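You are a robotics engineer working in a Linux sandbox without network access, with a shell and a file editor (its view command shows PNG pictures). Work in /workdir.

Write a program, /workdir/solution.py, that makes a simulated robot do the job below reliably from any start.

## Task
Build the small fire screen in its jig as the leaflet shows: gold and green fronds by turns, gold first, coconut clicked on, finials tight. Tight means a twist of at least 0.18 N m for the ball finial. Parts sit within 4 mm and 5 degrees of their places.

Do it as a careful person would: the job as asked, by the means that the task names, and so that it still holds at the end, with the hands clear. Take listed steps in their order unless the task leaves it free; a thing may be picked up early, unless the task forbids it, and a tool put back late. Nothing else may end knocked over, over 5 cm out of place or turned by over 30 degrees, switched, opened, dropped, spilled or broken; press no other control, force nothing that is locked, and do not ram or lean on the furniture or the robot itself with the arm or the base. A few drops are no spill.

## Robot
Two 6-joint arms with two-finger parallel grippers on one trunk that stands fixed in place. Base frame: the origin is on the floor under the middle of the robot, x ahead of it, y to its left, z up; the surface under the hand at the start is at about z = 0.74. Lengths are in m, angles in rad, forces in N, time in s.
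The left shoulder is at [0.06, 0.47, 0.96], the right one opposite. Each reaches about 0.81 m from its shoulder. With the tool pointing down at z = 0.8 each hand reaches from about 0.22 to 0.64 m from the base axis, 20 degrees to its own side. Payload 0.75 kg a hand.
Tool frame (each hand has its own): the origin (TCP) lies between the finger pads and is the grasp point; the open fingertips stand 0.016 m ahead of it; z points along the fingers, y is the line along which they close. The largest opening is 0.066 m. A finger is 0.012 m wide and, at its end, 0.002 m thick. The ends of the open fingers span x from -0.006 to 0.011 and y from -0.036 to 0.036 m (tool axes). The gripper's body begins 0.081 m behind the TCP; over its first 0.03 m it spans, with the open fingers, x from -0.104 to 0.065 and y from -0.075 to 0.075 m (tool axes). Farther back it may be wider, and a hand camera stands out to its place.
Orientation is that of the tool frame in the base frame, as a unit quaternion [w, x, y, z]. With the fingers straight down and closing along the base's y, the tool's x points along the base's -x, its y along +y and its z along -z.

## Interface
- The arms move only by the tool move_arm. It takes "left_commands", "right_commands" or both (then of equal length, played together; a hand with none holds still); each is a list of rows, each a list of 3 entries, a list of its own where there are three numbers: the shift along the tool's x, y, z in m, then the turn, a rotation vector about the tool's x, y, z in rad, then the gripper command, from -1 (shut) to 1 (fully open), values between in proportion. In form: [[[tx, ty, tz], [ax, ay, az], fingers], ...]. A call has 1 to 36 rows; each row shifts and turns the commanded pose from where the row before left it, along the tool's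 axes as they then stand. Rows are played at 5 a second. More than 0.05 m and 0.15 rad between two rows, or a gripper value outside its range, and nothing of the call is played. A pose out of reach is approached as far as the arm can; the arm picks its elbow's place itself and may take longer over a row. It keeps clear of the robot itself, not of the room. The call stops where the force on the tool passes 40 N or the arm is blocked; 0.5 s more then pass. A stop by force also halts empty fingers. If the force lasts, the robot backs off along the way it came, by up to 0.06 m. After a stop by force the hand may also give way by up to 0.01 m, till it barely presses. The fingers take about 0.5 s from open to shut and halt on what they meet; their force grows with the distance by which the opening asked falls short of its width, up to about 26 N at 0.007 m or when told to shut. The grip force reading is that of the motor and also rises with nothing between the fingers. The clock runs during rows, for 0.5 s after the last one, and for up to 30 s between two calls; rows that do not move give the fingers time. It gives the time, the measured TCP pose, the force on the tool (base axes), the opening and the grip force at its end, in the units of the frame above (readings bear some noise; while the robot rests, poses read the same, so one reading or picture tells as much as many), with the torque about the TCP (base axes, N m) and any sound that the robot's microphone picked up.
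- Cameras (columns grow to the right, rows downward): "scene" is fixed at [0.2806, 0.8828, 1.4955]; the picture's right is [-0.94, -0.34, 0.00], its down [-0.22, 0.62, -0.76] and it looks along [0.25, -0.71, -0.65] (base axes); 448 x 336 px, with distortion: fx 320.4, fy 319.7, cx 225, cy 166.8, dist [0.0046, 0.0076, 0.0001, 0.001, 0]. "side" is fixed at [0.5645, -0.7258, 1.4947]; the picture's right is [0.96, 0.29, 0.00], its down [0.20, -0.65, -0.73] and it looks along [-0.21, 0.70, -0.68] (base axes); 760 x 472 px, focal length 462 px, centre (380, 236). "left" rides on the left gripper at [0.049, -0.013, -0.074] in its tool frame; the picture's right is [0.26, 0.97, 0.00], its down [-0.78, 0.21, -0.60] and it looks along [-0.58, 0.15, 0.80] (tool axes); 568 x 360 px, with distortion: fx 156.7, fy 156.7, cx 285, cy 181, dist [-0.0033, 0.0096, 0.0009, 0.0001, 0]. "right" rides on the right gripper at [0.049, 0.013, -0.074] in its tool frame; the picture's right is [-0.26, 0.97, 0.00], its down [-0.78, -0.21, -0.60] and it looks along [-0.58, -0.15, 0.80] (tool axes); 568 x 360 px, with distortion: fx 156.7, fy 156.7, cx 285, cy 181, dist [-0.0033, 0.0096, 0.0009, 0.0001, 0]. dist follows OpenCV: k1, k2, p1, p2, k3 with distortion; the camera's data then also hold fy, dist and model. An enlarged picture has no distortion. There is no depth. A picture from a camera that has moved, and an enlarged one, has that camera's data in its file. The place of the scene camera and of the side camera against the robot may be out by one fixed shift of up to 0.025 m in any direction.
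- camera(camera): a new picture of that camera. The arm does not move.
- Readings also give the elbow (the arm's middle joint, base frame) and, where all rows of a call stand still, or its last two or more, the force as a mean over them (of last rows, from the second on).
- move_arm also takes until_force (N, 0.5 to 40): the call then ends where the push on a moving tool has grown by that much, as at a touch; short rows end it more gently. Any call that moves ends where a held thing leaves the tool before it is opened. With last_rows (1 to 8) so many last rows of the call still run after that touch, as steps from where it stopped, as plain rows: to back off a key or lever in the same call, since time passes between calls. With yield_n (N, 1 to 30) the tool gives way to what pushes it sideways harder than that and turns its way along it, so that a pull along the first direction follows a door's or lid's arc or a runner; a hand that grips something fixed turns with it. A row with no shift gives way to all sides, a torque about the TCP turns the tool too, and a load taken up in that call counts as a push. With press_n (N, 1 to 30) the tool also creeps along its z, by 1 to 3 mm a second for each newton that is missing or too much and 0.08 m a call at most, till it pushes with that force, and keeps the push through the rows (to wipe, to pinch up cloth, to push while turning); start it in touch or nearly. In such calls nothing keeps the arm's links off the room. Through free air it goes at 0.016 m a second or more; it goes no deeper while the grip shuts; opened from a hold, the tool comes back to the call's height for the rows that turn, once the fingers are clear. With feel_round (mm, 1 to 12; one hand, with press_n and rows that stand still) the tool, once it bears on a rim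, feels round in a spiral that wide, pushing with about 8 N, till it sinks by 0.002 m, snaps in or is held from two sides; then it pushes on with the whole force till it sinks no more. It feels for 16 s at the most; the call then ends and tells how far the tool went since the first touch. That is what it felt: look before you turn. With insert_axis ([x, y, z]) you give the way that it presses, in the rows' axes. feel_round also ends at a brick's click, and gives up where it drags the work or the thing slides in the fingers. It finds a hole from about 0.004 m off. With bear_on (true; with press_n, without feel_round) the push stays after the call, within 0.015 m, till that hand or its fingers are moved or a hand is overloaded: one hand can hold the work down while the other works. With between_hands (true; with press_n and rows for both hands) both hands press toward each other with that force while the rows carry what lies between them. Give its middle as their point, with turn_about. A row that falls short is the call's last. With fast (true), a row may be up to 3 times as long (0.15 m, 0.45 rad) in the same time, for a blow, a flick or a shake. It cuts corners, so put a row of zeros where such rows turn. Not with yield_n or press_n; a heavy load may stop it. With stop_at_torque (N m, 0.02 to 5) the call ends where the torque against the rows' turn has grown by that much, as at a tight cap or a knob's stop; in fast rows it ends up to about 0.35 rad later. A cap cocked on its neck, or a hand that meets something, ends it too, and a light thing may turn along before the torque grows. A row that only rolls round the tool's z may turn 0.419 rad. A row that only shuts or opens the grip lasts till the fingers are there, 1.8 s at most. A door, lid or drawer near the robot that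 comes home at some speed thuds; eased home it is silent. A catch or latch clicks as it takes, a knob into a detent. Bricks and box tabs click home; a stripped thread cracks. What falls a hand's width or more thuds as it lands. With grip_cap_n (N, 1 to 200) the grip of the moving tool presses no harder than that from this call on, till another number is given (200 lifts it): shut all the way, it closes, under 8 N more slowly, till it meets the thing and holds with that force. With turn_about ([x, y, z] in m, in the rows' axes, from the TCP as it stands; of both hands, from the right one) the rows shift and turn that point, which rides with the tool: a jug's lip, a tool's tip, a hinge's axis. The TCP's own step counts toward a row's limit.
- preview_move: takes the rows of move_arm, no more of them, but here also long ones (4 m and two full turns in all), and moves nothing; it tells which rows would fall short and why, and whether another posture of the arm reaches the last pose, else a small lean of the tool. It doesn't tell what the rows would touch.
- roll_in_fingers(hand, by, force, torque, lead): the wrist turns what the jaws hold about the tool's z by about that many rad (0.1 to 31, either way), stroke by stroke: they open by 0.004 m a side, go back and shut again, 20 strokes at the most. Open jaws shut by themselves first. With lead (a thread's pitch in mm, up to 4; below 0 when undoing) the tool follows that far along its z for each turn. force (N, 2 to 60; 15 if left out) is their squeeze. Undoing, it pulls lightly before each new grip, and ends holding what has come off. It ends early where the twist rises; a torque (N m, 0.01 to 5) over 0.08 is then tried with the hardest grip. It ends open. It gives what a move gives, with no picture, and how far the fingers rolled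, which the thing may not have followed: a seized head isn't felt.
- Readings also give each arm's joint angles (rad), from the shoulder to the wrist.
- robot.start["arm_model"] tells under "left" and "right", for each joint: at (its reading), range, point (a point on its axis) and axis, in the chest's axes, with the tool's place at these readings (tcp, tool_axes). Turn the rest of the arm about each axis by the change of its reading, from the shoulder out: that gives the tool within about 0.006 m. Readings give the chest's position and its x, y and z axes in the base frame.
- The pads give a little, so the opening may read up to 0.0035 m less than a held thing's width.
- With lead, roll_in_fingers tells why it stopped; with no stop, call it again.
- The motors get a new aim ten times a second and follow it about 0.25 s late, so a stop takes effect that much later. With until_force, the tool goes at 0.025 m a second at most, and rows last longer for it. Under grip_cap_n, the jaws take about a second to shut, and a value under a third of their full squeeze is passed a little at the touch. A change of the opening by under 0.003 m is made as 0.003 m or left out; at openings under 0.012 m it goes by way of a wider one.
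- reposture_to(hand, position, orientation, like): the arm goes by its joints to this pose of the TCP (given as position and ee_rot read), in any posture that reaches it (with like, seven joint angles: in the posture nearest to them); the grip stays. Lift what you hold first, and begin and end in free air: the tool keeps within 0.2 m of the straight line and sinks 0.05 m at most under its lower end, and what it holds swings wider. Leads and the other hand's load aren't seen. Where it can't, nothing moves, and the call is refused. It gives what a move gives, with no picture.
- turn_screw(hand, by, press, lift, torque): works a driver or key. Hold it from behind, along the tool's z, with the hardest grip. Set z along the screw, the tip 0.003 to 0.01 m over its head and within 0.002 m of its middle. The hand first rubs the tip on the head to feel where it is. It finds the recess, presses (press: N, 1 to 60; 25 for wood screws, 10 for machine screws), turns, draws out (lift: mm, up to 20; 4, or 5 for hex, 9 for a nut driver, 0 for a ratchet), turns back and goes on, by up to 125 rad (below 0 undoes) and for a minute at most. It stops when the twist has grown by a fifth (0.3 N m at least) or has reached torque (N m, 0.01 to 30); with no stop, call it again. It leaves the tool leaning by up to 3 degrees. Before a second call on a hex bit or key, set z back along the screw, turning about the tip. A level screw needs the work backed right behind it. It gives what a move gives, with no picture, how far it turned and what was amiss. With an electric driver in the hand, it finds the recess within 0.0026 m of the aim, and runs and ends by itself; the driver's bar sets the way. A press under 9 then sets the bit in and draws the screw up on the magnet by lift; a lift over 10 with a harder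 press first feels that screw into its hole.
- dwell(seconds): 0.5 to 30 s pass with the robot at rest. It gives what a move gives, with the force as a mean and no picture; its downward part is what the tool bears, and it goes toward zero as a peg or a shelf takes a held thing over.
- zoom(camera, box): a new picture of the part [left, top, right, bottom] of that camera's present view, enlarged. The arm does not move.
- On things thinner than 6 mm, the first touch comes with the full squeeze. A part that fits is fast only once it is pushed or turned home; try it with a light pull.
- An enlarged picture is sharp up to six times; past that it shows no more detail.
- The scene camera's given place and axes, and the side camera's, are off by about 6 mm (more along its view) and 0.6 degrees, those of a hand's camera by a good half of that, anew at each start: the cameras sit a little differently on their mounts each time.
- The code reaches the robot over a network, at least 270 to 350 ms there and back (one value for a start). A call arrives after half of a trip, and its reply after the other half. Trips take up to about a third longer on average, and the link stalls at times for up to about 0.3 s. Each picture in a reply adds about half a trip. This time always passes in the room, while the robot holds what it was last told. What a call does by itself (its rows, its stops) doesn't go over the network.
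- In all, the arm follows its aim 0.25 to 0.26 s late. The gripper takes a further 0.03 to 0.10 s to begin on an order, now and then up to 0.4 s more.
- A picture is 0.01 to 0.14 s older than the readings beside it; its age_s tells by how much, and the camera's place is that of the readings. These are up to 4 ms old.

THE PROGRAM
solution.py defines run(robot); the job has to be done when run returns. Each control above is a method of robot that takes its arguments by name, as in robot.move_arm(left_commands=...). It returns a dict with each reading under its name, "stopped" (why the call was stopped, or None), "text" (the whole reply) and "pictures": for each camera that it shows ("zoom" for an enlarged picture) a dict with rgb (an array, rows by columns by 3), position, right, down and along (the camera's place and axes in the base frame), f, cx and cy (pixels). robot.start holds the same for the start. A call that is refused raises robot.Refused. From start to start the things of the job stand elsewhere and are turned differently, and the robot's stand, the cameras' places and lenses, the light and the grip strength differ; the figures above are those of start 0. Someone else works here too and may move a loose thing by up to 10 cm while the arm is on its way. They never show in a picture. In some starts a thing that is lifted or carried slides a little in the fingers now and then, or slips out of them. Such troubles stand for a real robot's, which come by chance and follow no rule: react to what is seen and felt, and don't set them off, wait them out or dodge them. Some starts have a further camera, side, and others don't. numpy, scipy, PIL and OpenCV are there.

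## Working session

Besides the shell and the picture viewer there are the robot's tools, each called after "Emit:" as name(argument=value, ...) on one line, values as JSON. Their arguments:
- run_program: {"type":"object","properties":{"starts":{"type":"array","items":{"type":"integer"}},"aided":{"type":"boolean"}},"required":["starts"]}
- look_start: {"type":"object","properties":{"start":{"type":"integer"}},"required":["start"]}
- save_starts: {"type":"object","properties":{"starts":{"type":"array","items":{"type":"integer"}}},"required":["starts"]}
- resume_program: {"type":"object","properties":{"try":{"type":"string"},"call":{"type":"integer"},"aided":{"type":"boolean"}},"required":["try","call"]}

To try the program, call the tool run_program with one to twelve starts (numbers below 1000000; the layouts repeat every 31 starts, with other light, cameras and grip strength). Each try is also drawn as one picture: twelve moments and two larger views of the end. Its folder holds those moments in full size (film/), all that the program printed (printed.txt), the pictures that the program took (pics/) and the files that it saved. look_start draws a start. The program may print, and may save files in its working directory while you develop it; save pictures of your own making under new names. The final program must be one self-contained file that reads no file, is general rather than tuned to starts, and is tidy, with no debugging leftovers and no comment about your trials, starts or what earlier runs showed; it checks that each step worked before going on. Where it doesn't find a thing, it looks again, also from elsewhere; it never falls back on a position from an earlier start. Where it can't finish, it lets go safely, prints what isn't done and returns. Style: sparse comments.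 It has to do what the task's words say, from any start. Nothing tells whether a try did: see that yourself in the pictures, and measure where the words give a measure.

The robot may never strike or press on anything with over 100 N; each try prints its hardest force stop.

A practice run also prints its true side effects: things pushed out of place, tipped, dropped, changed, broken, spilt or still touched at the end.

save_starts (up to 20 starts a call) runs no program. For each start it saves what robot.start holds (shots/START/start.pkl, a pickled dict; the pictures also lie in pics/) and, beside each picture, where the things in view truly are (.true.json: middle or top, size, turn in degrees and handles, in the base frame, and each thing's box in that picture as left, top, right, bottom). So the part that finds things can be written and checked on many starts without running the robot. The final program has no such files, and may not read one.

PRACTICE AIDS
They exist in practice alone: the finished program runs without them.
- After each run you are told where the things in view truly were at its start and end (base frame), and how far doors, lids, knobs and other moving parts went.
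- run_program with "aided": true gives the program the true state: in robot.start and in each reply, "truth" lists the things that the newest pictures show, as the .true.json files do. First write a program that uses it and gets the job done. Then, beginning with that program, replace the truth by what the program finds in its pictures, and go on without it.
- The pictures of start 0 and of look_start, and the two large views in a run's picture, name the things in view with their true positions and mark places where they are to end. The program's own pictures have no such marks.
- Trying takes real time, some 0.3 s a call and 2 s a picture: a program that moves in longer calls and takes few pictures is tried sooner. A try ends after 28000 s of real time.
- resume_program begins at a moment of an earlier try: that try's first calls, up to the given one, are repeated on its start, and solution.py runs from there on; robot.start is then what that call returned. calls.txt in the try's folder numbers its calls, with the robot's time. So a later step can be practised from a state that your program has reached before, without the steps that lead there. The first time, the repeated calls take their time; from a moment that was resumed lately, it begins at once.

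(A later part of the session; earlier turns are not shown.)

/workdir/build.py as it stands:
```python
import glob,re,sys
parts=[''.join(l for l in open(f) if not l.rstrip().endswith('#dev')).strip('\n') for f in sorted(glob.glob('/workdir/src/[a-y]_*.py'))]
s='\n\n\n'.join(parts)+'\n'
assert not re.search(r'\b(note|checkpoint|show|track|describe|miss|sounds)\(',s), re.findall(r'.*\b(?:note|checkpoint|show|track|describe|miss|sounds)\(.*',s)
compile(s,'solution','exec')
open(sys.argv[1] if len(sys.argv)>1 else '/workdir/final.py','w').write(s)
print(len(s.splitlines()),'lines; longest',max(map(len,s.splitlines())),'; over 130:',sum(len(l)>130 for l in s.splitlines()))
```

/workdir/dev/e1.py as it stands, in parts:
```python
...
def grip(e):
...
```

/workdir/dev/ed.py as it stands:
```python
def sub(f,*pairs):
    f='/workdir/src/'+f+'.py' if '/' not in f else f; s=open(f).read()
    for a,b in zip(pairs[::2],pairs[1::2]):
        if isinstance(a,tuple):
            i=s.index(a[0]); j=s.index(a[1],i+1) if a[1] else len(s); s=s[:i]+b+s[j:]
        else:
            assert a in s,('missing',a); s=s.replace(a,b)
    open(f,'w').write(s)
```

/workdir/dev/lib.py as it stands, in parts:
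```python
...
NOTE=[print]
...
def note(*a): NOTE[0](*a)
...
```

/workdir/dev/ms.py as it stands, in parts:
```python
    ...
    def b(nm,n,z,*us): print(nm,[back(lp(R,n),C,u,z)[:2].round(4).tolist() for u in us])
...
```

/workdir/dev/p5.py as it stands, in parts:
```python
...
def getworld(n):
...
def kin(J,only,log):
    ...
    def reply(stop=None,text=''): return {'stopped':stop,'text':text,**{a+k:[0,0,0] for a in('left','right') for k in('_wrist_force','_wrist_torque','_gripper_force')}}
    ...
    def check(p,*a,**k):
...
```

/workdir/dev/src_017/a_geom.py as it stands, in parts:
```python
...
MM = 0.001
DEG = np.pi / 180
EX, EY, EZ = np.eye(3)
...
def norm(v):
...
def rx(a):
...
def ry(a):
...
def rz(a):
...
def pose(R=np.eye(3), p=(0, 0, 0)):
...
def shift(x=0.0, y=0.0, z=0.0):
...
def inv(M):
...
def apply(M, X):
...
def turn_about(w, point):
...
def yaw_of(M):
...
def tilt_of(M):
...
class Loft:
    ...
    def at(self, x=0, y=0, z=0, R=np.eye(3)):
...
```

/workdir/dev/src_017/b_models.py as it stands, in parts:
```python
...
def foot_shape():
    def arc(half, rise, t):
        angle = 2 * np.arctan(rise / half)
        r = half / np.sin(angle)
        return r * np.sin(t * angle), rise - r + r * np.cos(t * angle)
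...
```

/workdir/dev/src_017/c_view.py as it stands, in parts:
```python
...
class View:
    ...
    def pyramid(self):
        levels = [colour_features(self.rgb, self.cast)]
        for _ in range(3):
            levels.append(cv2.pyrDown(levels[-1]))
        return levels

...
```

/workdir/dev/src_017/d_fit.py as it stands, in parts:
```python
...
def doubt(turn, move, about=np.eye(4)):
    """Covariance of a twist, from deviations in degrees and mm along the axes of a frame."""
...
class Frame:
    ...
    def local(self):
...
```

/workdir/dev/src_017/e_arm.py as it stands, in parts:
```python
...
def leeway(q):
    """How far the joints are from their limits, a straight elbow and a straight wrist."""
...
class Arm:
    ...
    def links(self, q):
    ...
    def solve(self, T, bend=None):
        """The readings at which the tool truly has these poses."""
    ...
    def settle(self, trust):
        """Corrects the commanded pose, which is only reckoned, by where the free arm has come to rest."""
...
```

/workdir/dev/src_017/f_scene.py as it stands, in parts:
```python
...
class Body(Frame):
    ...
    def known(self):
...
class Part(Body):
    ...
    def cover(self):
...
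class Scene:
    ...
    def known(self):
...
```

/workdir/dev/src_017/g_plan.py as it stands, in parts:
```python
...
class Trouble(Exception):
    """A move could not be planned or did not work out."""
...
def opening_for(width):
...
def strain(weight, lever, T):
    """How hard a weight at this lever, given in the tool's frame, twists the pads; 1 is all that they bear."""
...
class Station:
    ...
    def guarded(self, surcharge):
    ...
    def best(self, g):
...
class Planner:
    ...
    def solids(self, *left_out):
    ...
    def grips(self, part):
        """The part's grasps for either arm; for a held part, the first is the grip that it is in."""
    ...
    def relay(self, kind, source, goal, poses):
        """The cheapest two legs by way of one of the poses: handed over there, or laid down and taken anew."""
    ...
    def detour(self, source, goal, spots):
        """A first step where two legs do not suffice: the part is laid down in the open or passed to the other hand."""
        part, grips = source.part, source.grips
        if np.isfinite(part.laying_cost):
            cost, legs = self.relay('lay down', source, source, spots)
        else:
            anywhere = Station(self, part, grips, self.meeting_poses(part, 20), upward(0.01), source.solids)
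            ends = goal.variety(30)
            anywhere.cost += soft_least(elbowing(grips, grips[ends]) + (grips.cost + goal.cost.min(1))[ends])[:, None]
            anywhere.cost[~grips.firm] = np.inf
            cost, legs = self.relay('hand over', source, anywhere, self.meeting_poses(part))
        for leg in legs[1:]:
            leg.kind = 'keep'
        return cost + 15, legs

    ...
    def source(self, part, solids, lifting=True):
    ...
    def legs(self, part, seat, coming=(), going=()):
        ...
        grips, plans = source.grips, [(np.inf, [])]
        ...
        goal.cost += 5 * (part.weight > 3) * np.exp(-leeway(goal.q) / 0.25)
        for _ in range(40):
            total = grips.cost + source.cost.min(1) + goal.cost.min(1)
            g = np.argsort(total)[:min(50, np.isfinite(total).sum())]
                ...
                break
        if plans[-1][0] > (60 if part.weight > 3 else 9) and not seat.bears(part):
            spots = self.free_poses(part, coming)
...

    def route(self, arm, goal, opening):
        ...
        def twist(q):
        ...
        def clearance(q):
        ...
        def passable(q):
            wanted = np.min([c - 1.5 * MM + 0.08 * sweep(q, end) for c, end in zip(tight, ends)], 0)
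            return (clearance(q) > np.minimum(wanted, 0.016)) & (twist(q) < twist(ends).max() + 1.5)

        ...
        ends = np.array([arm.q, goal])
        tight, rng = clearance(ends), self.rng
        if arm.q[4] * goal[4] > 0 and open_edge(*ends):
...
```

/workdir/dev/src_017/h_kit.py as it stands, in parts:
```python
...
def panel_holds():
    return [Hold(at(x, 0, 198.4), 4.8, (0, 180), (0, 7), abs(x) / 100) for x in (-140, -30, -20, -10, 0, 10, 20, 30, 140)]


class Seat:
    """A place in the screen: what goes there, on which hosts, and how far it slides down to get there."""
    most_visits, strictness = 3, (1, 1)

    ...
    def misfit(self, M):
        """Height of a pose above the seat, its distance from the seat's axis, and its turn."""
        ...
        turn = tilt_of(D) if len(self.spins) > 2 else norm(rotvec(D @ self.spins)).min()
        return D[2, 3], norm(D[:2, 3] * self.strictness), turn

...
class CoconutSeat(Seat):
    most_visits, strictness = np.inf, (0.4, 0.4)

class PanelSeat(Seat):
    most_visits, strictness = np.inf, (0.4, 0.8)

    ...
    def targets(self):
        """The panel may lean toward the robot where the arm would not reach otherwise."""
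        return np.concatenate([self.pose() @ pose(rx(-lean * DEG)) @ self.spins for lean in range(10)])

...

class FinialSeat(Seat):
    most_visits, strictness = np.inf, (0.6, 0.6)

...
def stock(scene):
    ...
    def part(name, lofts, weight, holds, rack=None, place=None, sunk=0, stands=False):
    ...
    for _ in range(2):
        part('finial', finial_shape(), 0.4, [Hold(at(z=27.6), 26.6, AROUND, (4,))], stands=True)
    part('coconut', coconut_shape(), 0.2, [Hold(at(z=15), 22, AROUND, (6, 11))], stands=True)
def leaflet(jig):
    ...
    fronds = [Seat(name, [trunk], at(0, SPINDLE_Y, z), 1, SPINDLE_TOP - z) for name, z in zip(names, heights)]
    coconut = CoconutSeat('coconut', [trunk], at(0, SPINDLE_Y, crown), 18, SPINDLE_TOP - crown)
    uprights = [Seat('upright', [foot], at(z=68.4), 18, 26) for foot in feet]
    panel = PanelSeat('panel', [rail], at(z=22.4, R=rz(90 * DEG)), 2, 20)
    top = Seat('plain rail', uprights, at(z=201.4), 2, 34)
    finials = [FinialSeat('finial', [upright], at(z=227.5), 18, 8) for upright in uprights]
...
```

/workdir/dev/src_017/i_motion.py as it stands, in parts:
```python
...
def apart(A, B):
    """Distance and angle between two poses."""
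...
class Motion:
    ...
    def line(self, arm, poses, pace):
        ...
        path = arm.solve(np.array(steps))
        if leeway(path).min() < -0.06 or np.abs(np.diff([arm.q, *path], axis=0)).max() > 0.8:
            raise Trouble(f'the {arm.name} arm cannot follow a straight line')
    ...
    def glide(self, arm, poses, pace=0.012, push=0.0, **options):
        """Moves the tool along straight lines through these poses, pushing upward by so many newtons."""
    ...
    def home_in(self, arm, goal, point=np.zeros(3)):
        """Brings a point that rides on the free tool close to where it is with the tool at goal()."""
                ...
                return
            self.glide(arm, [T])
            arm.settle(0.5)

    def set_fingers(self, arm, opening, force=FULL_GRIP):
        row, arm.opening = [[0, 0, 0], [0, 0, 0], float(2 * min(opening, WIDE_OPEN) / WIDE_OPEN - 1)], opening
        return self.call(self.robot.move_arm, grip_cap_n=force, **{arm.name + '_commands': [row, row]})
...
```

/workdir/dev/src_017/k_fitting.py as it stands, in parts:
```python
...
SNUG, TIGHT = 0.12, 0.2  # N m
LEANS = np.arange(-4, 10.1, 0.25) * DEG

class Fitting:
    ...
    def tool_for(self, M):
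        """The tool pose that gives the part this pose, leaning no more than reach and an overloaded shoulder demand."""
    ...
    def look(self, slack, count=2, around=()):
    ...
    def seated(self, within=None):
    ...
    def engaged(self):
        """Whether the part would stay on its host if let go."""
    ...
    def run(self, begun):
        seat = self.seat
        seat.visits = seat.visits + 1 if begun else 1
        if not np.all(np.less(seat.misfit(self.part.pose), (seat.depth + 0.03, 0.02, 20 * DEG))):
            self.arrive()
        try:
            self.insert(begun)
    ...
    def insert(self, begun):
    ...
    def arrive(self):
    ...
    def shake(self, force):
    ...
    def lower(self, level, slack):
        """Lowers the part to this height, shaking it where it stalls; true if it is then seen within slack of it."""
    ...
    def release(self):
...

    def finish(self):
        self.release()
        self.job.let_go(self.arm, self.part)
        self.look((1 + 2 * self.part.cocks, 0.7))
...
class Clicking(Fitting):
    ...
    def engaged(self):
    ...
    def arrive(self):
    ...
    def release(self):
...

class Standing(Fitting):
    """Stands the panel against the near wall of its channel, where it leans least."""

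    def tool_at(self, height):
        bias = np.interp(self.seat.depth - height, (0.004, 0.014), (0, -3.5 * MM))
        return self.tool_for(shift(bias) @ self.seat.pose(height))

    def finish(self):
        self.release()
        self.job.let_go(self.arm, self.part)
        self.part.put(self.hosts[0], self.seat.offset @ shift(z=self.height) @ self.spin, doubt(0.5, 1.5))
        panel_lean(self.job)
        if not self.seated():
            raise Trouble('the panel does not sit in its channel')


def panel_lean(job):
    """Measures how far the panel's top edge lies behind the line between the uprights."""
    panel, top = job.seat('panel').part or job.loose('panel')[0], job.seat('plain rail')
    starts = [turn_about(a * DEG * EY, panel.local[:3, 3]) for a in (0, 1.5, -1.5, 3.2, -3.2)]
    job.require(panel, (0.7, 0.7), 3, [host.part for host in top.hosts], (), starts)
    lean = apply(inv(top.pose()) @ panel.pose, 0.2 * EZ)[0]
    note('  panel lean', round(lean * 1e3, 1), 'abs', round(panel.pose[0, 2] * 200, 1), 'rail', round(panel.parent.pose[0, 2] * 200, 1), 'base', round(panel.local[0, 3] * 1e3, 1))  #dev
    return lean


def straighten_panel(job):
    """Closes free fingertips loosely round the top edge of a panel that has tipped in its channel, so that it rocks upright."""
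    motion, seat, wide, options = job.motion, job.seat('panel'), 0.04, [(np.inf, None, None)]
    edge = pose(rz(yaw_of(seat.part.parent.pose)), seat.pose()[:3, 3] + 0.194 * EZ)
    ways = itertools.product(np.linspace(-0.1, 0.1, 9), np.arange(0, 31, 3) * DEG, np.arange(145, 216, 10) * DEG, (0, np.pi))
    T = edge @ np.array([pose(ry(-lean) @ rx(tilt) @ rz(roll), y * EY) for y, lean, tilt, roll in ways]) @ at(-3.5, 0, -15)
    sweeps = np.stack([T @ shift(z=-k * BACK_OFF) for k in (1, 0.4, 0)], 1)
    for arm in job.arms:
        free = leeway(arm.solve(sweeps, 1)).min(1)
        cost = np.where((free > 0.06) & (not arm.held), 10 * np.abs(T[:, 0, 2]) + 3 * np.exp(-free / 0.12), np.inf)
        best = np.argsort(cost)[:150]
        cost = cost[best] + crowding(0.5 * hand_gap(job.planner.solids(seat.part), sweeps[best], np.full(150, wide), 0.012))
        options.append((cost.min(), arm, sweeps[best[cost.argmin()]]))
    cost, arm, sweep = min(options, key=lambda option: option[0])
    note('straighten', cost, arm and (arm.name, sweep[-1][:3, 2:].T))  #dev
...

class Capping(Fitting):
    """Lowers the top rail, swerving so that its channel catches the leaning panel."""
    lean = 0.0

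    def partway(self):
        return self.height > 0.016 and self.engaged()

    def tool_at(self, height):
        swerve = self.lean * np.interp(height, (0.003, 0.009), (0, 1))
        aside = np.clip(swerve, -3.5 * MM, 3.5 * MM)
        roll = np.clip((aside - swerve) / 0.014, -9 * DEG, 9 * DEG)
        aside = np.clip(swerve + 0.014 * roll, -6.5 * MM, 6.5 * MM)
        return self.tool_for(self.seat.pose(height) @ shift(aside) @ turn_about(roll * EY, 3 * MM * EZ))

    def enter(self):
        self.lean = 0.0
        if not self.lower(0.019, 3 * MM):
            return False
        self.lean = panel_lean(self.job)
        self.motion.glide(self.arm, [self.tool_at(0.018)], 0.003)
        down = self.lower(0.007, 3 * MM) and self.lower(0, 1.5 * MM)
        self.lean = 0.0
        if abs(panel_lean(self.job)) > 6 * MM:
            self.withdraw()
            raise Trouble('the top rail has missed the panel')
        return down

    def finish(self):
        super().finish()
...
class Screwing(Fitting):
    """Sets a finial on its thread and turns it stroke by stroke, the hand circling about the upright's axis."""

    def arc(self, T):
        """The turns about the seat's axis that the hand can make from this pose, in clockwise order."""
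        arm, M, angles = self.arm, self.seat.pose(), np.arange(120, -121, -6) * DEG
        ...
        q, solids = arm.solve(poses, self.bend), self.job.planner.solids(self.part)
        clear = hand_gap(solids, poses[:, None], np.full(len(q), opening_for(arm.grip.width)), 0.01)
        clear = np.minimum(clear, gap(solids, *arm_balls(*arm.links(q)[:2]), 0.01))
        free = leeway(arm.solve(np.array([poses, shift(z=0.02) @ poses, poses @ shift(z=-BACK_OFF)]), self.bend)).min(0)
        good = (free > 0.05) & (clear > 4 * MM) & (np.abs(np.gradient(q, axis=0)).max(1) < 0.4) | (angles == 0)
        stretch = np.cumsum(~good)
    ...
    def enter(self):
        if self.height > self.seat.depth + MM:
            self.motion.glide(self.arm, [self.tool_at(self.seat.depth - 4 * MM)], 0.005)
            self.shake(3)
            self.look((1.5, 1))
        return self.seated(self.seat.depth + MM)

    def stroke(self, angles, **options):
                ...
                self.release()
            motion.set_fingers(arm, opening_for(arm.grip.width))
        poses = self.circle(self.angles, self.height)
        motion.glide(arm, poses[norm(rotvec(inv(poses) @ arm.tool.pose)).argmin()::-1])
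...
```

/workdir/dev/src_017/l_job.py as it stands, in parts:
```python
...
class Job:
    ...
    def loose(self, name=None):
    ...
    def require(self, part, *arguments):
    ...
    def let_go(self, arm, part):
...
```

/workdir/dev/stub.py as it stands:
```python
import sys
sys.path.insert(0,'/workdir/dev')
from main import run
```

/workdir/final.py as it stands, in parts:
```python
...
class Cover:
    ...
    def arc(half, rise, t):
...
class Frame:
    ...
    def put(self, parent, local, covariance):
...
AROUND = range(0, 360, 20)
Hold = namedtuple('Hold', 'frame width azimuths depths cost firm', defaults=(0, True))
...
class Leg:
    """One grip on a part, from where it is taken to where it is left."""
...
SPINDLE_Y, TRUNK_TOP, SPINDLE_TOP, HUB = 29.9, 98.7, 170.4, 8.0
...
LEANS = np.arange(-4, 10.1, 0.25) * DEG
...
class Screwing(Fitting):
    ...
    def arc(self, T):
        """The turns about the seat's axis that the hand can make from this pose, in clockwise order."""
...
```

```bash
cd /workdir; cat > dev/t.py <<'E'
import sys; sys.path.insert(0,'/workdir/dev')
from ed import sub
sub('k_fitting',
"LEANS = np.arange(-4, 10.1, 0.25) * DEG","LEANS = np.arange(-4, 13.1, 0.25) * DEG",
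"""        seat = self.seat
        seat.visits = seat.visits + 1 if begun else 1
        if not np.all(np.less(seat.misfit(self.part.pose), (seat.depth + 0.03, 0.02, 20 * DEG))):
            self.arrive()
""","""        seat, M = self.seat, self.part.pose
        seat.visits = seat.visits + 1 if begun else 1
        (height, aside, _), turn = seat.misfit(M), apart(seat.pose() @ self.spin, M)[1]
        if not begun and (height > seat.depth + 0.03 or aside > 0.02 or turn > 15 * DEG or self.bend * self.arm.q[4] < 0):
            self.arrive()
""",
("class Standing(Fitting):","def straighten_panel"),'''class Standing(Fitting):
    """Stands the panel against the near wall of its channel, where it leans least."""
    bias = -3.5 * MM

    def tool_at(self, height):
        return self.tool_for(shift(np.interp(height, (0.006, 0.016), (self.bias, 0))) @ self.seat.pose(height))

    def enter(self):
        lean = tilt_of(self.tool_at(0) @ self.part.local)
        return self.lower(np.interp(lean / DEG, (4, 8, 13), (0, 0.007, 0.0095)), 1.5 * MM)

    def finish(self):
        """Guides the panel upright between loose fingers, as the arm may only have reached by leaning it."""
        arm, motion, seat = self.arm, self.motion, self.seat
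        T = shift(self.bias / 2) @ pose(rz(yaw_of(seat.pose())), seat.pose()[:3, 3]) @ self.spin @ inv(self.part.local)
        T = np.array([turn_about(-2 * lean * EY, apply(T, 6 * MM * EZ)) @ T for lean in LEANS])
        k = np.argmin(np.abs(LEANS) + 3 * np.maximum(0.03 - leeway(arm.solve(T)), 0))
        self.release()
        motion.glide(arm, [arm.tool.pose])
        motion.set_fingers(arm, 8 * MM + 0.028 * abs(LEANS[k]))
        motion.home_in(arm, lambda: T[k])
        self.part.put(self.hosts[0], seat.offset, 0)
        self.job.let_go(arm, self.part)
        panel_lean(self.job)
        if not self.seated():
            raise Trouble('the panel does not sit in its channel')


def panel_lean(job):
    """Measures how far the panel's top edge lies behind the line between the uprights."""
    panel, top = job.seat('panel').part or job.loose('panel')[0], job.seat('plain rail')
    panel.put(panel.parent, pose(rz(np.pi / 2), panel.local[:3, 3] * (0, 1, 1)), doubt((1, 0.2, 0), (2, 0.3, 1)))
    starts = [turn_about(a * DEG * EY, panel.local[:3, 3]) for a in (0, 1.5, -1.5, 3.2, -3.2)]
    job.require(panel, (0.1, 0.3), 3, [host.part for host in top.hosts], (), starts)
    lean = apply(inv(top.pose()) @ panel.pose, 0.2 * EZ)[0]
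    note('  panel lean', round(lean * 1e3, 1), 'abs', round(panel.pose[0, 2] * 200, 1), 'rail', round(panel.parent.pose[0, 2] * 200, 1), 'base', (panel.local[:3, 3] * 1e3).round(1))  #dev
    return lean


''',
"np.arange(145, 216, 10) * DEG, (0, np.pi))\n    T = edge @ np.array([pose(ry(-lean) @ rx(tilt) @ rz(roll), y * EY) for y, lean, tilt, roll in ways])",
"np.arange(145, 216, 10) * DEG, (-90, 90))\n    T = edge @ np.array([pose(ry(-lean) @ rx(tilt) @ rz(roll * DEG), y * EY) for y, lean, tilt, roll in ways])",
("class Capping(Fitting):","    def finish(self):\n        super().finish()\n        if abs(panel"),'''class Capping(Fitting):
    """Lowers the top rail, swerving with the uprights so that its channel catches the leaning panel."""

    def __init__(self, job, seat, leg):
        super().__init__(job, seat, leg)
        self.hosts.append(job.seat('panel').part)

    def partway(self):
        return self.engaged()

    def tool_at(self, height):
        edge = inv(self.seat.pose()) @ self.hosts[-1].pose @ at(z=200, R=rz(-np.pi / 2))
        share = np.interp(height, (0.002, 0.008, 0.016, 0.019), (0, 1, 1, 0))
        swerve = share * edge[0, 3]
        roll = np.clip((np.clip(swerve, -3.5 * MM, 3.5 * MM) - swerve) / 0.014, -9 * DEG, 9 * DEG)
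        aside = pose(rz(share * yaw_of(edge)), np.clip(swerve + 0.014 * roll, -6.5 * MM, 6.5 * MM) * EX)
        return self.tool_for(self.seat.pose(height) @ aside @ turn_about(roll * EY, 3 * MM * EZ))

    def enter(self):
        if self.height > 0.021 and not self.lower(0.019, 3 * MM):
            return False
        if abs(panel_lean(self.job)) > 5 * MM or self.height > 8 * MM:
            self.motion.glide(self.arm, [self.tool_at(0.016)], 0.003, push=3 * (self.height < 0.013))
            self.look((1.5, 1))
            self.motion.home_in(self.arm, lambda: self.tool_at(0.014), self.part.local[:3, 3])
        return self.lower(0.008, 2 * MM) and self.lower(0, 1.5 * MM)

''',
('''    """Sets a finial on its thread''',"    def arc("),'''    """Sets a finial on its thread and turns it stroke by stroke, the hand circling about the upright's axis."""
    opening = 0.05

''',
"np.full(len(q), opening_for(arm.grip.width)), 0.01)","np.full(len(q), self.opening), 0.01)",
"good = (free > 0.05) & (clear > 4 * MM) & (np.abs(np.gradient(q, axis=0)).max(1) < 0.4) | (angles == 0)",
"good = (free > 0.05) & (q[:, 2] > 0.62) & (clear > 4 * MM) & (np.abs(np.gradient(q, axis=0)).max(1) < 0.4) | (angles == 0)",
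"""        if self.height > self.seat.depth + MM:
            self.motion.glide(self.arm, [self.tool_at(self.seat.depth - 4 * MM)], 0.005)
            self.shake(3)
            self.look((1.5, 1))
""","""        for force in (3, 6):
            if self.height > self.seat.depth:
                self.motion.glide(self.arm, [self.tool_at(self.seat.depth - 4 * MM)], 0.005)
                self.shake(force)
                self.look((1.5, 1))
""",
"""            motion.set_fingers(arm, opening_for(arm.grip.width))
        poses =""","""            motion.set_fingers(arm, self.opening)
        arm.settle(bool(reply['stopped']))
        poses =""")
sub('i_motion',"""            self.glide(arm, [T])
            arm.settle(0.5)
""","""            self.glide(arm, [T])
            if apart(arm.tool.pose, T)[0] > 6 * MM and k:
                return
            arm.settle(0.5)
""","for _ in range(3):\n            T = goal()","for k in range(3):\n            T = goal()",
"leeway(path).min() < -0.06","leeway(path).min() < -0.09")
sub('h_kit',"for x in (-140, -30, -20, -10, 0, 10, 20, 30, 140)]","for x in range(-50, 51, 10)]",
"for lean in range(10)])","for lean in range(13)])",
"most_visits, strictness = 3, (1, 1)","most_visits, strictness = 3, (1, 1, 1)",
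"return D[2, 3], norm(D[:2, 3] * self.strictness), turn","return D[2, 3], norm(D[:2, 3] * self.strictness[:2]), turn * self.strictness[2]",
"np.inf, (0.4, 0.4)","np.inf, (0.4, 0.4, 1)","np.inf, (0.4, 0.8)","np.inf, (0.4, 0.6, 0.7)","np.inf, (0.6, 0.6)","np.inf, (0.6, 0.6, 1)",
"class FinialSeat(Seat):","class TopSeat(Seat):\n    most_visits, strictness = 6, (0.45, 0.8, 0.8)\n\n\nclass FinialSeat(Seat):",
"top = Seat('plain rail'","top = TopSeat('plain rail'",
"at(0, SPINDLE_Y, crown), 18","at(0, SPINDLE_Y, crown + 3), 18",
"[Hold(at(z=27.6), 26.6, AROUND, (4,))], stands","finial_holds(), stands",
"class Seat:",'''def finial_holds():
    return [Hold(at(z=27.6), 26.6, AROUND, (4,)), Hold(at(z=20.5, R=rx(np.pi / 2)), 41, (0, 180), (9,), 5)]


class Seat:''')
sub('g_plan',"""        if np.isfinite(part.laying_cost):
            cost, legs = self.relay('lay down', source, source, spots)
        else:
""","""        cost, legs = self.relay('lay down', source, source, spots) if np.isfinite(part.laying_cost) else (np.inf, [])
        if not legs:
""",
("        for _ in range(40):\n            total = grips.cost + source","        if plans[-1][0] > (60"),"""        for k in range(40):
            taking, leaving = source.guarded(0.01 * k * k), goal.guarded(0.01 * k * k)
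            total = grips.cost + taking[:, 0] + leaving.min(1)
            g = np.argsort(total)[:min(50 + 5 * k, np.isfinite(total).sum())]
            if len(g) == 0:
                break
            i = leaving[g].argmin(1)
            if source.check(*source.best(g)) & goal.check(g, i):
                plans.append((total[g[0]], [Leg('fit', source, source.best(g[0]), goal, g[0], i[0])]))
                break
""",
"(twist(q) < twist(ends).max() + 1.5)","(twist(q) < max(twist(ends).max(), 0.4) + count / 60)",
"tight, rng = clearance(ends), self.rng","tight, rng, count = clearance(ends), self.rng, 24")
E
python dev/t.py; grep -n "def yaw_of" -A3 src/a_geom.py; python build.py; python dev/lint.py | head -5; cat dev/kin; sed -n 30,70p dev/p5.py
```

```text
101:def yaw_of(M):
102-    return np.arctan2(M[1, 0] - M[0, 1], M[0, 0] + M[1, 1])
103-
104-
2881 lines; longest 130 ; over 130: 0
once: ['__len__', '__getitem__']
attrs never read: set()
shadows shift z
shadows at z
shadows normals side
#!/bin/bash
cd /workdir/dev; python p5.py ${A:-31 32 33 34 35 36} "$@" > /tmp/o1 2>&1 & python p5.py ${B:-37 38 39 40 41 42} "$@" >/tmp/o2 2>&1; wait; cat /tmp/o1 /tmp/o2 | tail -30
    def check(p,*a,**k):
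        if p.name=='finial' and isinstance(p.parent,Body): p.put(p.parent,at(z=227.5),doubt(1,1))
        clock[0]+=2; return True
    M.play,M.call,M.set_fingers,M.press,J.take,J.sight.check=play,call,fingers,press,take2,check
    M.robot.reposture_to=M.robot.move_arm=M.robot.dwell=None
    def hunt(p,l=0): raise Trouble('?')
    J.sight.hunt=hunt; lib.print=lambda e:log.append('!'+str(e).replace('the ','')[:28]+'!')
    out=[]
    for seat in [None]+J.seats:
        name=seat.name if seat else 'clear'; t=time.time(); log.clear()
        if not only or any(o in name for o in only):
            J.planner.daring=0.
            for _ in range(8):
                try:
                    if name=='plain rail' and not _: straighten_panel(J)
                    J.fill(seat) if seat else J.clear_jig()
                except Trouble as e: lib.print(e)
                ok=seat.part if seat else J.jig_clear
                if ok: break
            if len([l for l in log if l[:1] not in '~'])>2 or not ok or time.time()-t>8: out.append(''.join(w[:2] for w in name.split()[:2])+':'+''.join(log)+('' if ok else ' FAIL')+(f'({time.time()-t:.0f}s)' if time.time()-t>8 else ''))
        if seat and not seat.part:
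            for a in J.arms: a.held=None; a.width=.066; setq(a,a.solve(lookouts(a.side)[-1],1))
            part=[b for b in J.scene.bodies if b.name==seat.name and b not in[s.part for s in J.seats]][0]
            h=seat.hosts[0].part; part.put(h,inv(h.pose)@seat.pose(),doubt(.1,.1)); part.found=True; seat.part=part
    return ' '.join(out)+f' sim {clock[0]:.0f}'
if __name__=='__main__':
  ns=[a for a in sys.argv[1:] if a[0].isdigit()]
  for n in ns:
    J=getworld(n); NOTE[0]=print if len(ns)==1 else lambda *a:0; t=time.time()
    try: print(n,J.scene.jig.pose[:2,3],kin(J,[a for a in sys.argv[1:] if not a[0].isdigit()],[]),'cpu',round(time.time()-t),flush=True)
    except Exception: print(n," ".join(traceback.format_exc()[-300:].split()))
```

```bash
cd /workdir/dev; python p5.py 017_94@22 panel plain finial 2>&1 | grep -v "glide\|misfit\|stroke" | cut -c1-170 | head -50
```

```text
plan panel [35.39] ['fit left at [-20, 0, 198] tilt 41>42 lee 0.13 0.23 q4 0.3 1.1']
travel right 2 26 [-0.  0. -0.]mm [0. 0. 0.]deg [ 0.08 -0.97  2.32  0.48  1.21 -0.74]
travel left 2 25 [ 0. -0.  0.]mm [-0. -0. -0.]deg [-0.13 -0.18  2.18  0.23  0.44  2.79]
grip panel 4.8 4.8
plan panel [26.53] ['fit left at [-20, 0, 198] tilt 41>42 lee 0.20 0.23 q4 0.5 1.1']
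plan panel [26.53] ['fit left at [-20, 0, 198] tilt 41>42 lee 0.20 0.23 q4 0.5 1.1']
plan panel [26.53] ['fit left at [-20, 0, 198] tilt 41>42 lee 0.20 0.23 q4 0.5 1.1']
plan panel [26.53] ['fit left at [-20, 0, 198] tilt 41>42 lee 0.20 0.23 q4 0.5 1.1']
plan panel [26.53] ['fit left at [-20, 0, 198] tilt 41>42 lee 0.20 0.23 q4 0.5 1.1']
plan panel [26.53] ['fit left at [-20, 0, 198] tilt 41>42 lee 0.20 0.23 q4 0.5 1.1']
plan panel [26.53] ['fit left at [-20, 0, 198] tilt 41>42 lee 0.20 0.23 q4 0.5 1.1']
straighten 2.9753927044650132 ('left', array([[ 0.22, -0.57, -0.79],
       [ 0.58,  0.13,  1.02]]))
travel left 2 22 [0. 0. 0.]mm [ 0. -0.  0.]deg [-0.42  0.61  0.82 -0.45  1.27 -1.89]
  panel lean -0.4 abs -3.6 rail -3.6 base [ 0.   0.  22.4]
plan plain rail [12.64] ['fit left at [0, 30, 12] tilt 53>51 lee 0.16 0.35 q4 0.4 0.7']
travel left 3 33 [ 0.  0. -0.]mm [0. 0. 0.]deg [-0.91  0.42  2.24 -2.86  0.45 -2.5 ]
grip plain rail 21.8 21.8
travel left 3 62 [-0. -0. -0.]mm [ 0.  0. -0.]deg [-0.61  0.59  0.88 -0.39  0.85  1.33]
  level 0 29.0
  level 0 21.5
  level 0 19.0
  panel lean -0.4 abs -3.6 rail -3.6 base [ 0.   0.  22.4]
  level 0 8.0
  level 0 -0.0
  panel lean -0.4 abs -3.6 rail -3.6 base [ 0.   0.  22.4]
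plan finial [ inf 4.95] ['lay down right at [0, 0, 28] tilt 2>2 lee 0.50 0.49 q4 0.7 1.1', 'fit left at [0, 0, 28] tilt 48>48 lee 0.34 0.52 q4 0.6 0.7']
plan finial [ inf 4.86] ['lay down right at [0, 0, 28] tilt 12>10 lee 0.52 0.48 q4 1.0 0.8', 'fit left at [0, 0, 28] tilt 47>48 lee 0.37 0.52 q4 0.8 0.7']
travel left 2 15 [0. 0. 0.]mm [ 0. -0.  0.]deg [-0.2  -0.92  2.31 -0.44  1.13  0.65]
travel right 2 23 [-0.  0. -0.]mm [-0.  0. -0.]deg [ 0.63  0.48  1.76  0.12  1.08 -2.52]
grip finial 26.6 26.6
travel right 3 20 [-0.  0. -0.]mm [-0.  0.  0.]deg [ 0.96  0.7   1.36  0.05  0.9  -0.33]
plan finial [ inf 4.93] ['lay down right at [0, 0, 28] tilt 25>22 lee 0.57 0.34 q4 1.2 0.8', 'fit left at [0, 0, 28] tilt 47>48 lee 0.44 0.52 q4 0.7 0.7']
plan finial [1.62] ['fit left at [0, 0, 28] tilt 47>48 lee 0.37 0.52 q4 0.8 0.7']
travel right 2 20 [-0.  0. -0.]mm [0. 0. 0.]deg [ 0.08 -0.97  2.32  0.48  1.21 -0.74]
travel left 2 19 [ 0.  0. -0.]mm [ 0.  0. -0.]deg [-0.74  0.75  1.49 -1.07  0.89  1.87]
grip finial 26.6 26.6
travel left 3 24 [ 0. -0.  0.]mm [ 0. -0. -0.]deg [-0.58  0.35  1.21  0.25  0.78 -0.33]
plan finial [2.14] ['fit right at [0, 0, 28] tilt 48>47 lee 0.49 0.48 q4 1.0 0.8']
travel left 2 15 [0. 0. 0.]mm [ 0. -0.  0.]deg [-0.2  -0.92  2.31 -0.44  1.13  0.65]
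travel right 2 14 [-0.  0. -0.]mm [ 0.  0. -0.]deg [ 0.08  0.5   2.11  0.99  1.06 -2.49]
grip finial 26.6 26.6
travel right 3 26 [-0.  0.  0.]mm [ 0.  0. -0.]deg [ 0.5   0.4   1.13  0.23  0.82 -0.35]
017_94@22 [0.58 0.02] pa:L!no clear path for left arm!!no clear path for left arm!!no clear path for left arm!!no clear path for left arm!!no clear path for left arm!!no 
```

```bash
cd /workdir/dev; cat > t.py <<'E'
from p5 import *
import lib
J=getworld('017_94@22'); NOTE[0]=lambda *a:print(*a) if 'lean' in a[0] else 0
route=J.planner.route
def r2(arm,goal,o):
    if arm.held:
        h=arm.held; sol=J.planner.solids(h); names=[b.name for b in J.scene.known() if b is not h]+['room']
        for q in (arm.q,goal):
            u,f,t=arm.links(q); Y=apply(t@h.local,h.cover.centres)
            print(q,leeway(q),(t@h.local)[:3,3],{n:round(float(gap([s],Y[None],h.cover.radii,.02)[0]*1e3),1) for s,n in zip(sol,names) if gap([s],Y[None],h.cover.radii,.02)[0]<.019},[gap([(LINK,np.eye(4),0)],apply(inv(L),Y)[None],0,.05) for L in(u,f)],strain(h.weight,h.local[:3,:3]@(h.balance-arm.grip.point),t))
        try: return route(arm,goal,o)
        except Trouble: sys.exit()
    return route(arm,goal,o)
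J.planner.route=r2
print(kin(J,['panel'],[]))
E
python t.py 2>&1 | cut -c1-220 | head -30
```

```text
[-0.11 -0.11  2.04  0.19  0.49  2.85] 0.20405860153106614 [0.52 0.44 0.81] {'panel rack': 3.9} [array([0.05]), array([0.05])] 2.302671195738113
[-0.05  0.07  1.61 -0.69  1.22 -1.82] 0.729931274367979 [0.49 0.32 0.87] {'upright': 14.8} [array([0.05]), array([0.05])] 2.270646856803541
```

```bash
cd /workdir/dev; grep -h -A12 "plan panel" ../runs/017_start107/log.txt | grep travel | cut -c1-140; cat > t.py <<'E'
from p5 import *
import lib
J=getworld('017_94@22'); NOTE[0]=lambda *a:0
route=J.planner.route
def r2(arm,goal,o):
    if arm.held:
        w=arm.held.weight
        for weight in (w,w,w,0.1,0.1):
            arm.held.weight=weight; t=time.time()
            try: print(weight,len(route(arm,goal,o)),time.time()-t)
            except Trouble: print(weight,'none',time.time()-t)
        h=arm.held
        for q in np.linspace(arm.q,goal,9): u,f,t=arm.links(q); Y=apply(t@h.local,h.cover.centres); print(strain(w,h.local[:3,:3]@(h.balance-arm.grip.point),t).round(1),t[:3,2],gap(J.planner.solids(h),Y[None],h.cover.radii,.02))
        sys.exit()
    return route(arm,goal,o)
J.planner.route=r2
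print(kin(J,['panel'],[]))
E
python t.py 2>&1 | cut -c1-220 | head -30
```

```text
[799 1386s c131] travel right 2 26 [ 1.1 -1.2  0.2]mm [-0.1 -0.4  0.3]deg [ 0.12 -0.98  2.33  0.47  1.15 -0.73]
[800 1389s c131] travel left 2 11 [ 2.1 -2.8  1.7]mm [-0.4 -0.4  0.1]deg [ 0.2  -0.21  2.23 -0.46  0.42  0.73]
[809 1403s c131] travel left 3 17 [ 0.5  1.8 -4.8]mm [0.1 0.6 0.2]deg [ 0.06  0.1   1.59 -0.68  1.32  1.5 ]
5.8 none 4.3124401569366455
5.8 none 4.205741882324219
5.8 none 4.2282774448394775
0.1 3 0.29975342750549316
0.1 3 0.11036992073059082
2.3 [ 0.67  0.01 -0.74] [0.]
0.7 [ 0.62 -0.03 -0.78] [0.01]
8.9 [ 0.57 -0.08 -0.82] [0.01]
28.5 [ 0.52 -0.15 -0.84] [0.02]
39.6 [ 0.47 -0.23 -0.85] [0.02]
28.7 [ 0.42 -0.32 -0.85] [0.02]
9.1 [ 0.36 -0.42 -0.83] [-0.]
0.6 [ 0.31 -0.52 -0.8 ] [0.02]
2.3 [ 0.25 -0.62 -0.74] [0.01]
```

```bash
cd /workdir; cat > dev/t.py <<'E'
import sys; sys.path.insert(0,'/workdir/dev')
from ed import sub
sub('g_plan',"""        for k in range(40):
            taking""","""        long_way_round = np.abs((goal.q - source.q)[..., 3::2].sum(-1)) > 3.3
        goal.cost += long_way_round * (part.weight * norm(part.balance - grips.point)[:, None] / PIVOT_TORQUE[1]) ** 2
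        for k in range(40):
            taking""")
E
python dev/t.py; cd dev; python p5.py 017_94@22 panel 2>&1 | grep -v "glide\|stroke" | cut -c1-170 | head -40
```

```text
plan panel [35.42] ['fit left at [-20, 0, 198] tilt 44>44 lee 0.07 0.24 q4 0.3 1.1']
travel right 2 26 [-0.  0. -0.]mm [0. 0. 0.]deg [ 0.08 -0.97  2.32  0.48  1.21 -0.74]
travel left 2 13 [ 0. -0.  0.]mm [-0. -0. -0.]deg [-0.13 -0.19  2.2   0.27  0.38 -0.38]
grip panel 4.8 4.8
travel left 4 25 [0. 0. 0.]mm [-0.  0.  0.]deg [-0.05  0.07  1.62 -0.75  1.22  1.35]
    lean 1.5 True [-0.53  0.65  0.73 -0.48  1.15  0.76]
    lean 5.0 True [-0.6   0.82  0.45 -0.39  1.18  0.65]
    lean 6.5 True [-0.57  0.86  0.45 -0.53  1.25  0.93]
    lean 8.5 True [-0.57  0.86  0.46 -0.57  1.3   1.06]
    lean 8.25 True [-0.57  0.87  0.45 -0.57  1.3   1.06]
    lean 8.25 True [-0.57  0.87  0.45 -0.57  1.3   1.06]
    lean 6.25 True [-0.56  0.9   0.46 -0.59  1.29  1.07]
    lean 7.5 True [-0.56  0.89  0.43 -0.58  1.31  1.05]
  level 0 15.0
    lean 6.75 True [-0.56  0.9   0.45 -0.59  1.3   1.06]
  level 0 7.6
    lean 6.5 True [-0.56  0.9   0.45 -0.59  1.3   1.06]
  level 0 5.8
    lean 6.5 True [-0.56  0.9   0.44 -0.59  1.3   1.06]
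  misfit [5.85 2.1  4.55] [-3.6  0.   5.8]mm [ 0.  -6.5 -0. ]deg
  panel lean -0.4 abs -3.6 rail -3.6 base [ 0.   0.  22.4]
  misfit [0. 0. 0.] [0. 0. 0.]mm [   3.2   -0.1 -180. ]deg
017_94@22 [0.58 0.02]  sim 60 cpu 2
```

```bash
cd /workdir; timeout 570 dev/kin | cut -c1-220
```

```text
31 [0.54 0.12]  sim 1151 cpu 55
32 [0.59 0.02] argo:!no grip brings arching gold !L>RkLkR(22s) rigo:L>RkL(12s) upgo:L>RkL(10s) sim 1332 cpu 85
33 [0.54 0.01] upgo:L>RkL(14s) sim 1159 cpu 77
34 [0.53 0.1 ] cl:(8s) up:R>L(10s) sim 1137 cpu 74
35 [0.59 0.05] argr:R>LkRkL(25s) upgo:L>RkL(14s) sim 1282 cpu 98
36 [0.54 0.11]  sim 1142 cpu 59
37 [0.54 0.12]  sim 1158 cpu 48
38 [0.54 0.16]  sim 1169 cpu 49
39 [0.54 0.11] cl:L_(9s) fo:R_L>R argr:R>LkR(11s) sim 1289 cpu 78
40 [0.54 0.22] drgr:R>LkR(14s) argr:L>R(9s) sim 1181 cpu 74
41 [0.58 0.11] cl:L_(14s) fo:R_R>LkR(10s) argr:R>L(10s) rigo:L>RkL(22s) sim 1285 cpu 107
42 [0.54 0.11] tr:L>R(9s) argr:R>LkR(13s) sim 1180 cpu 75
```

```bash
cd /workdir; cp -r src dev/src_018; cat solution.py
```

```text
import sys
sys.path.insert(0,'/workdir/dev')
from main import run
```

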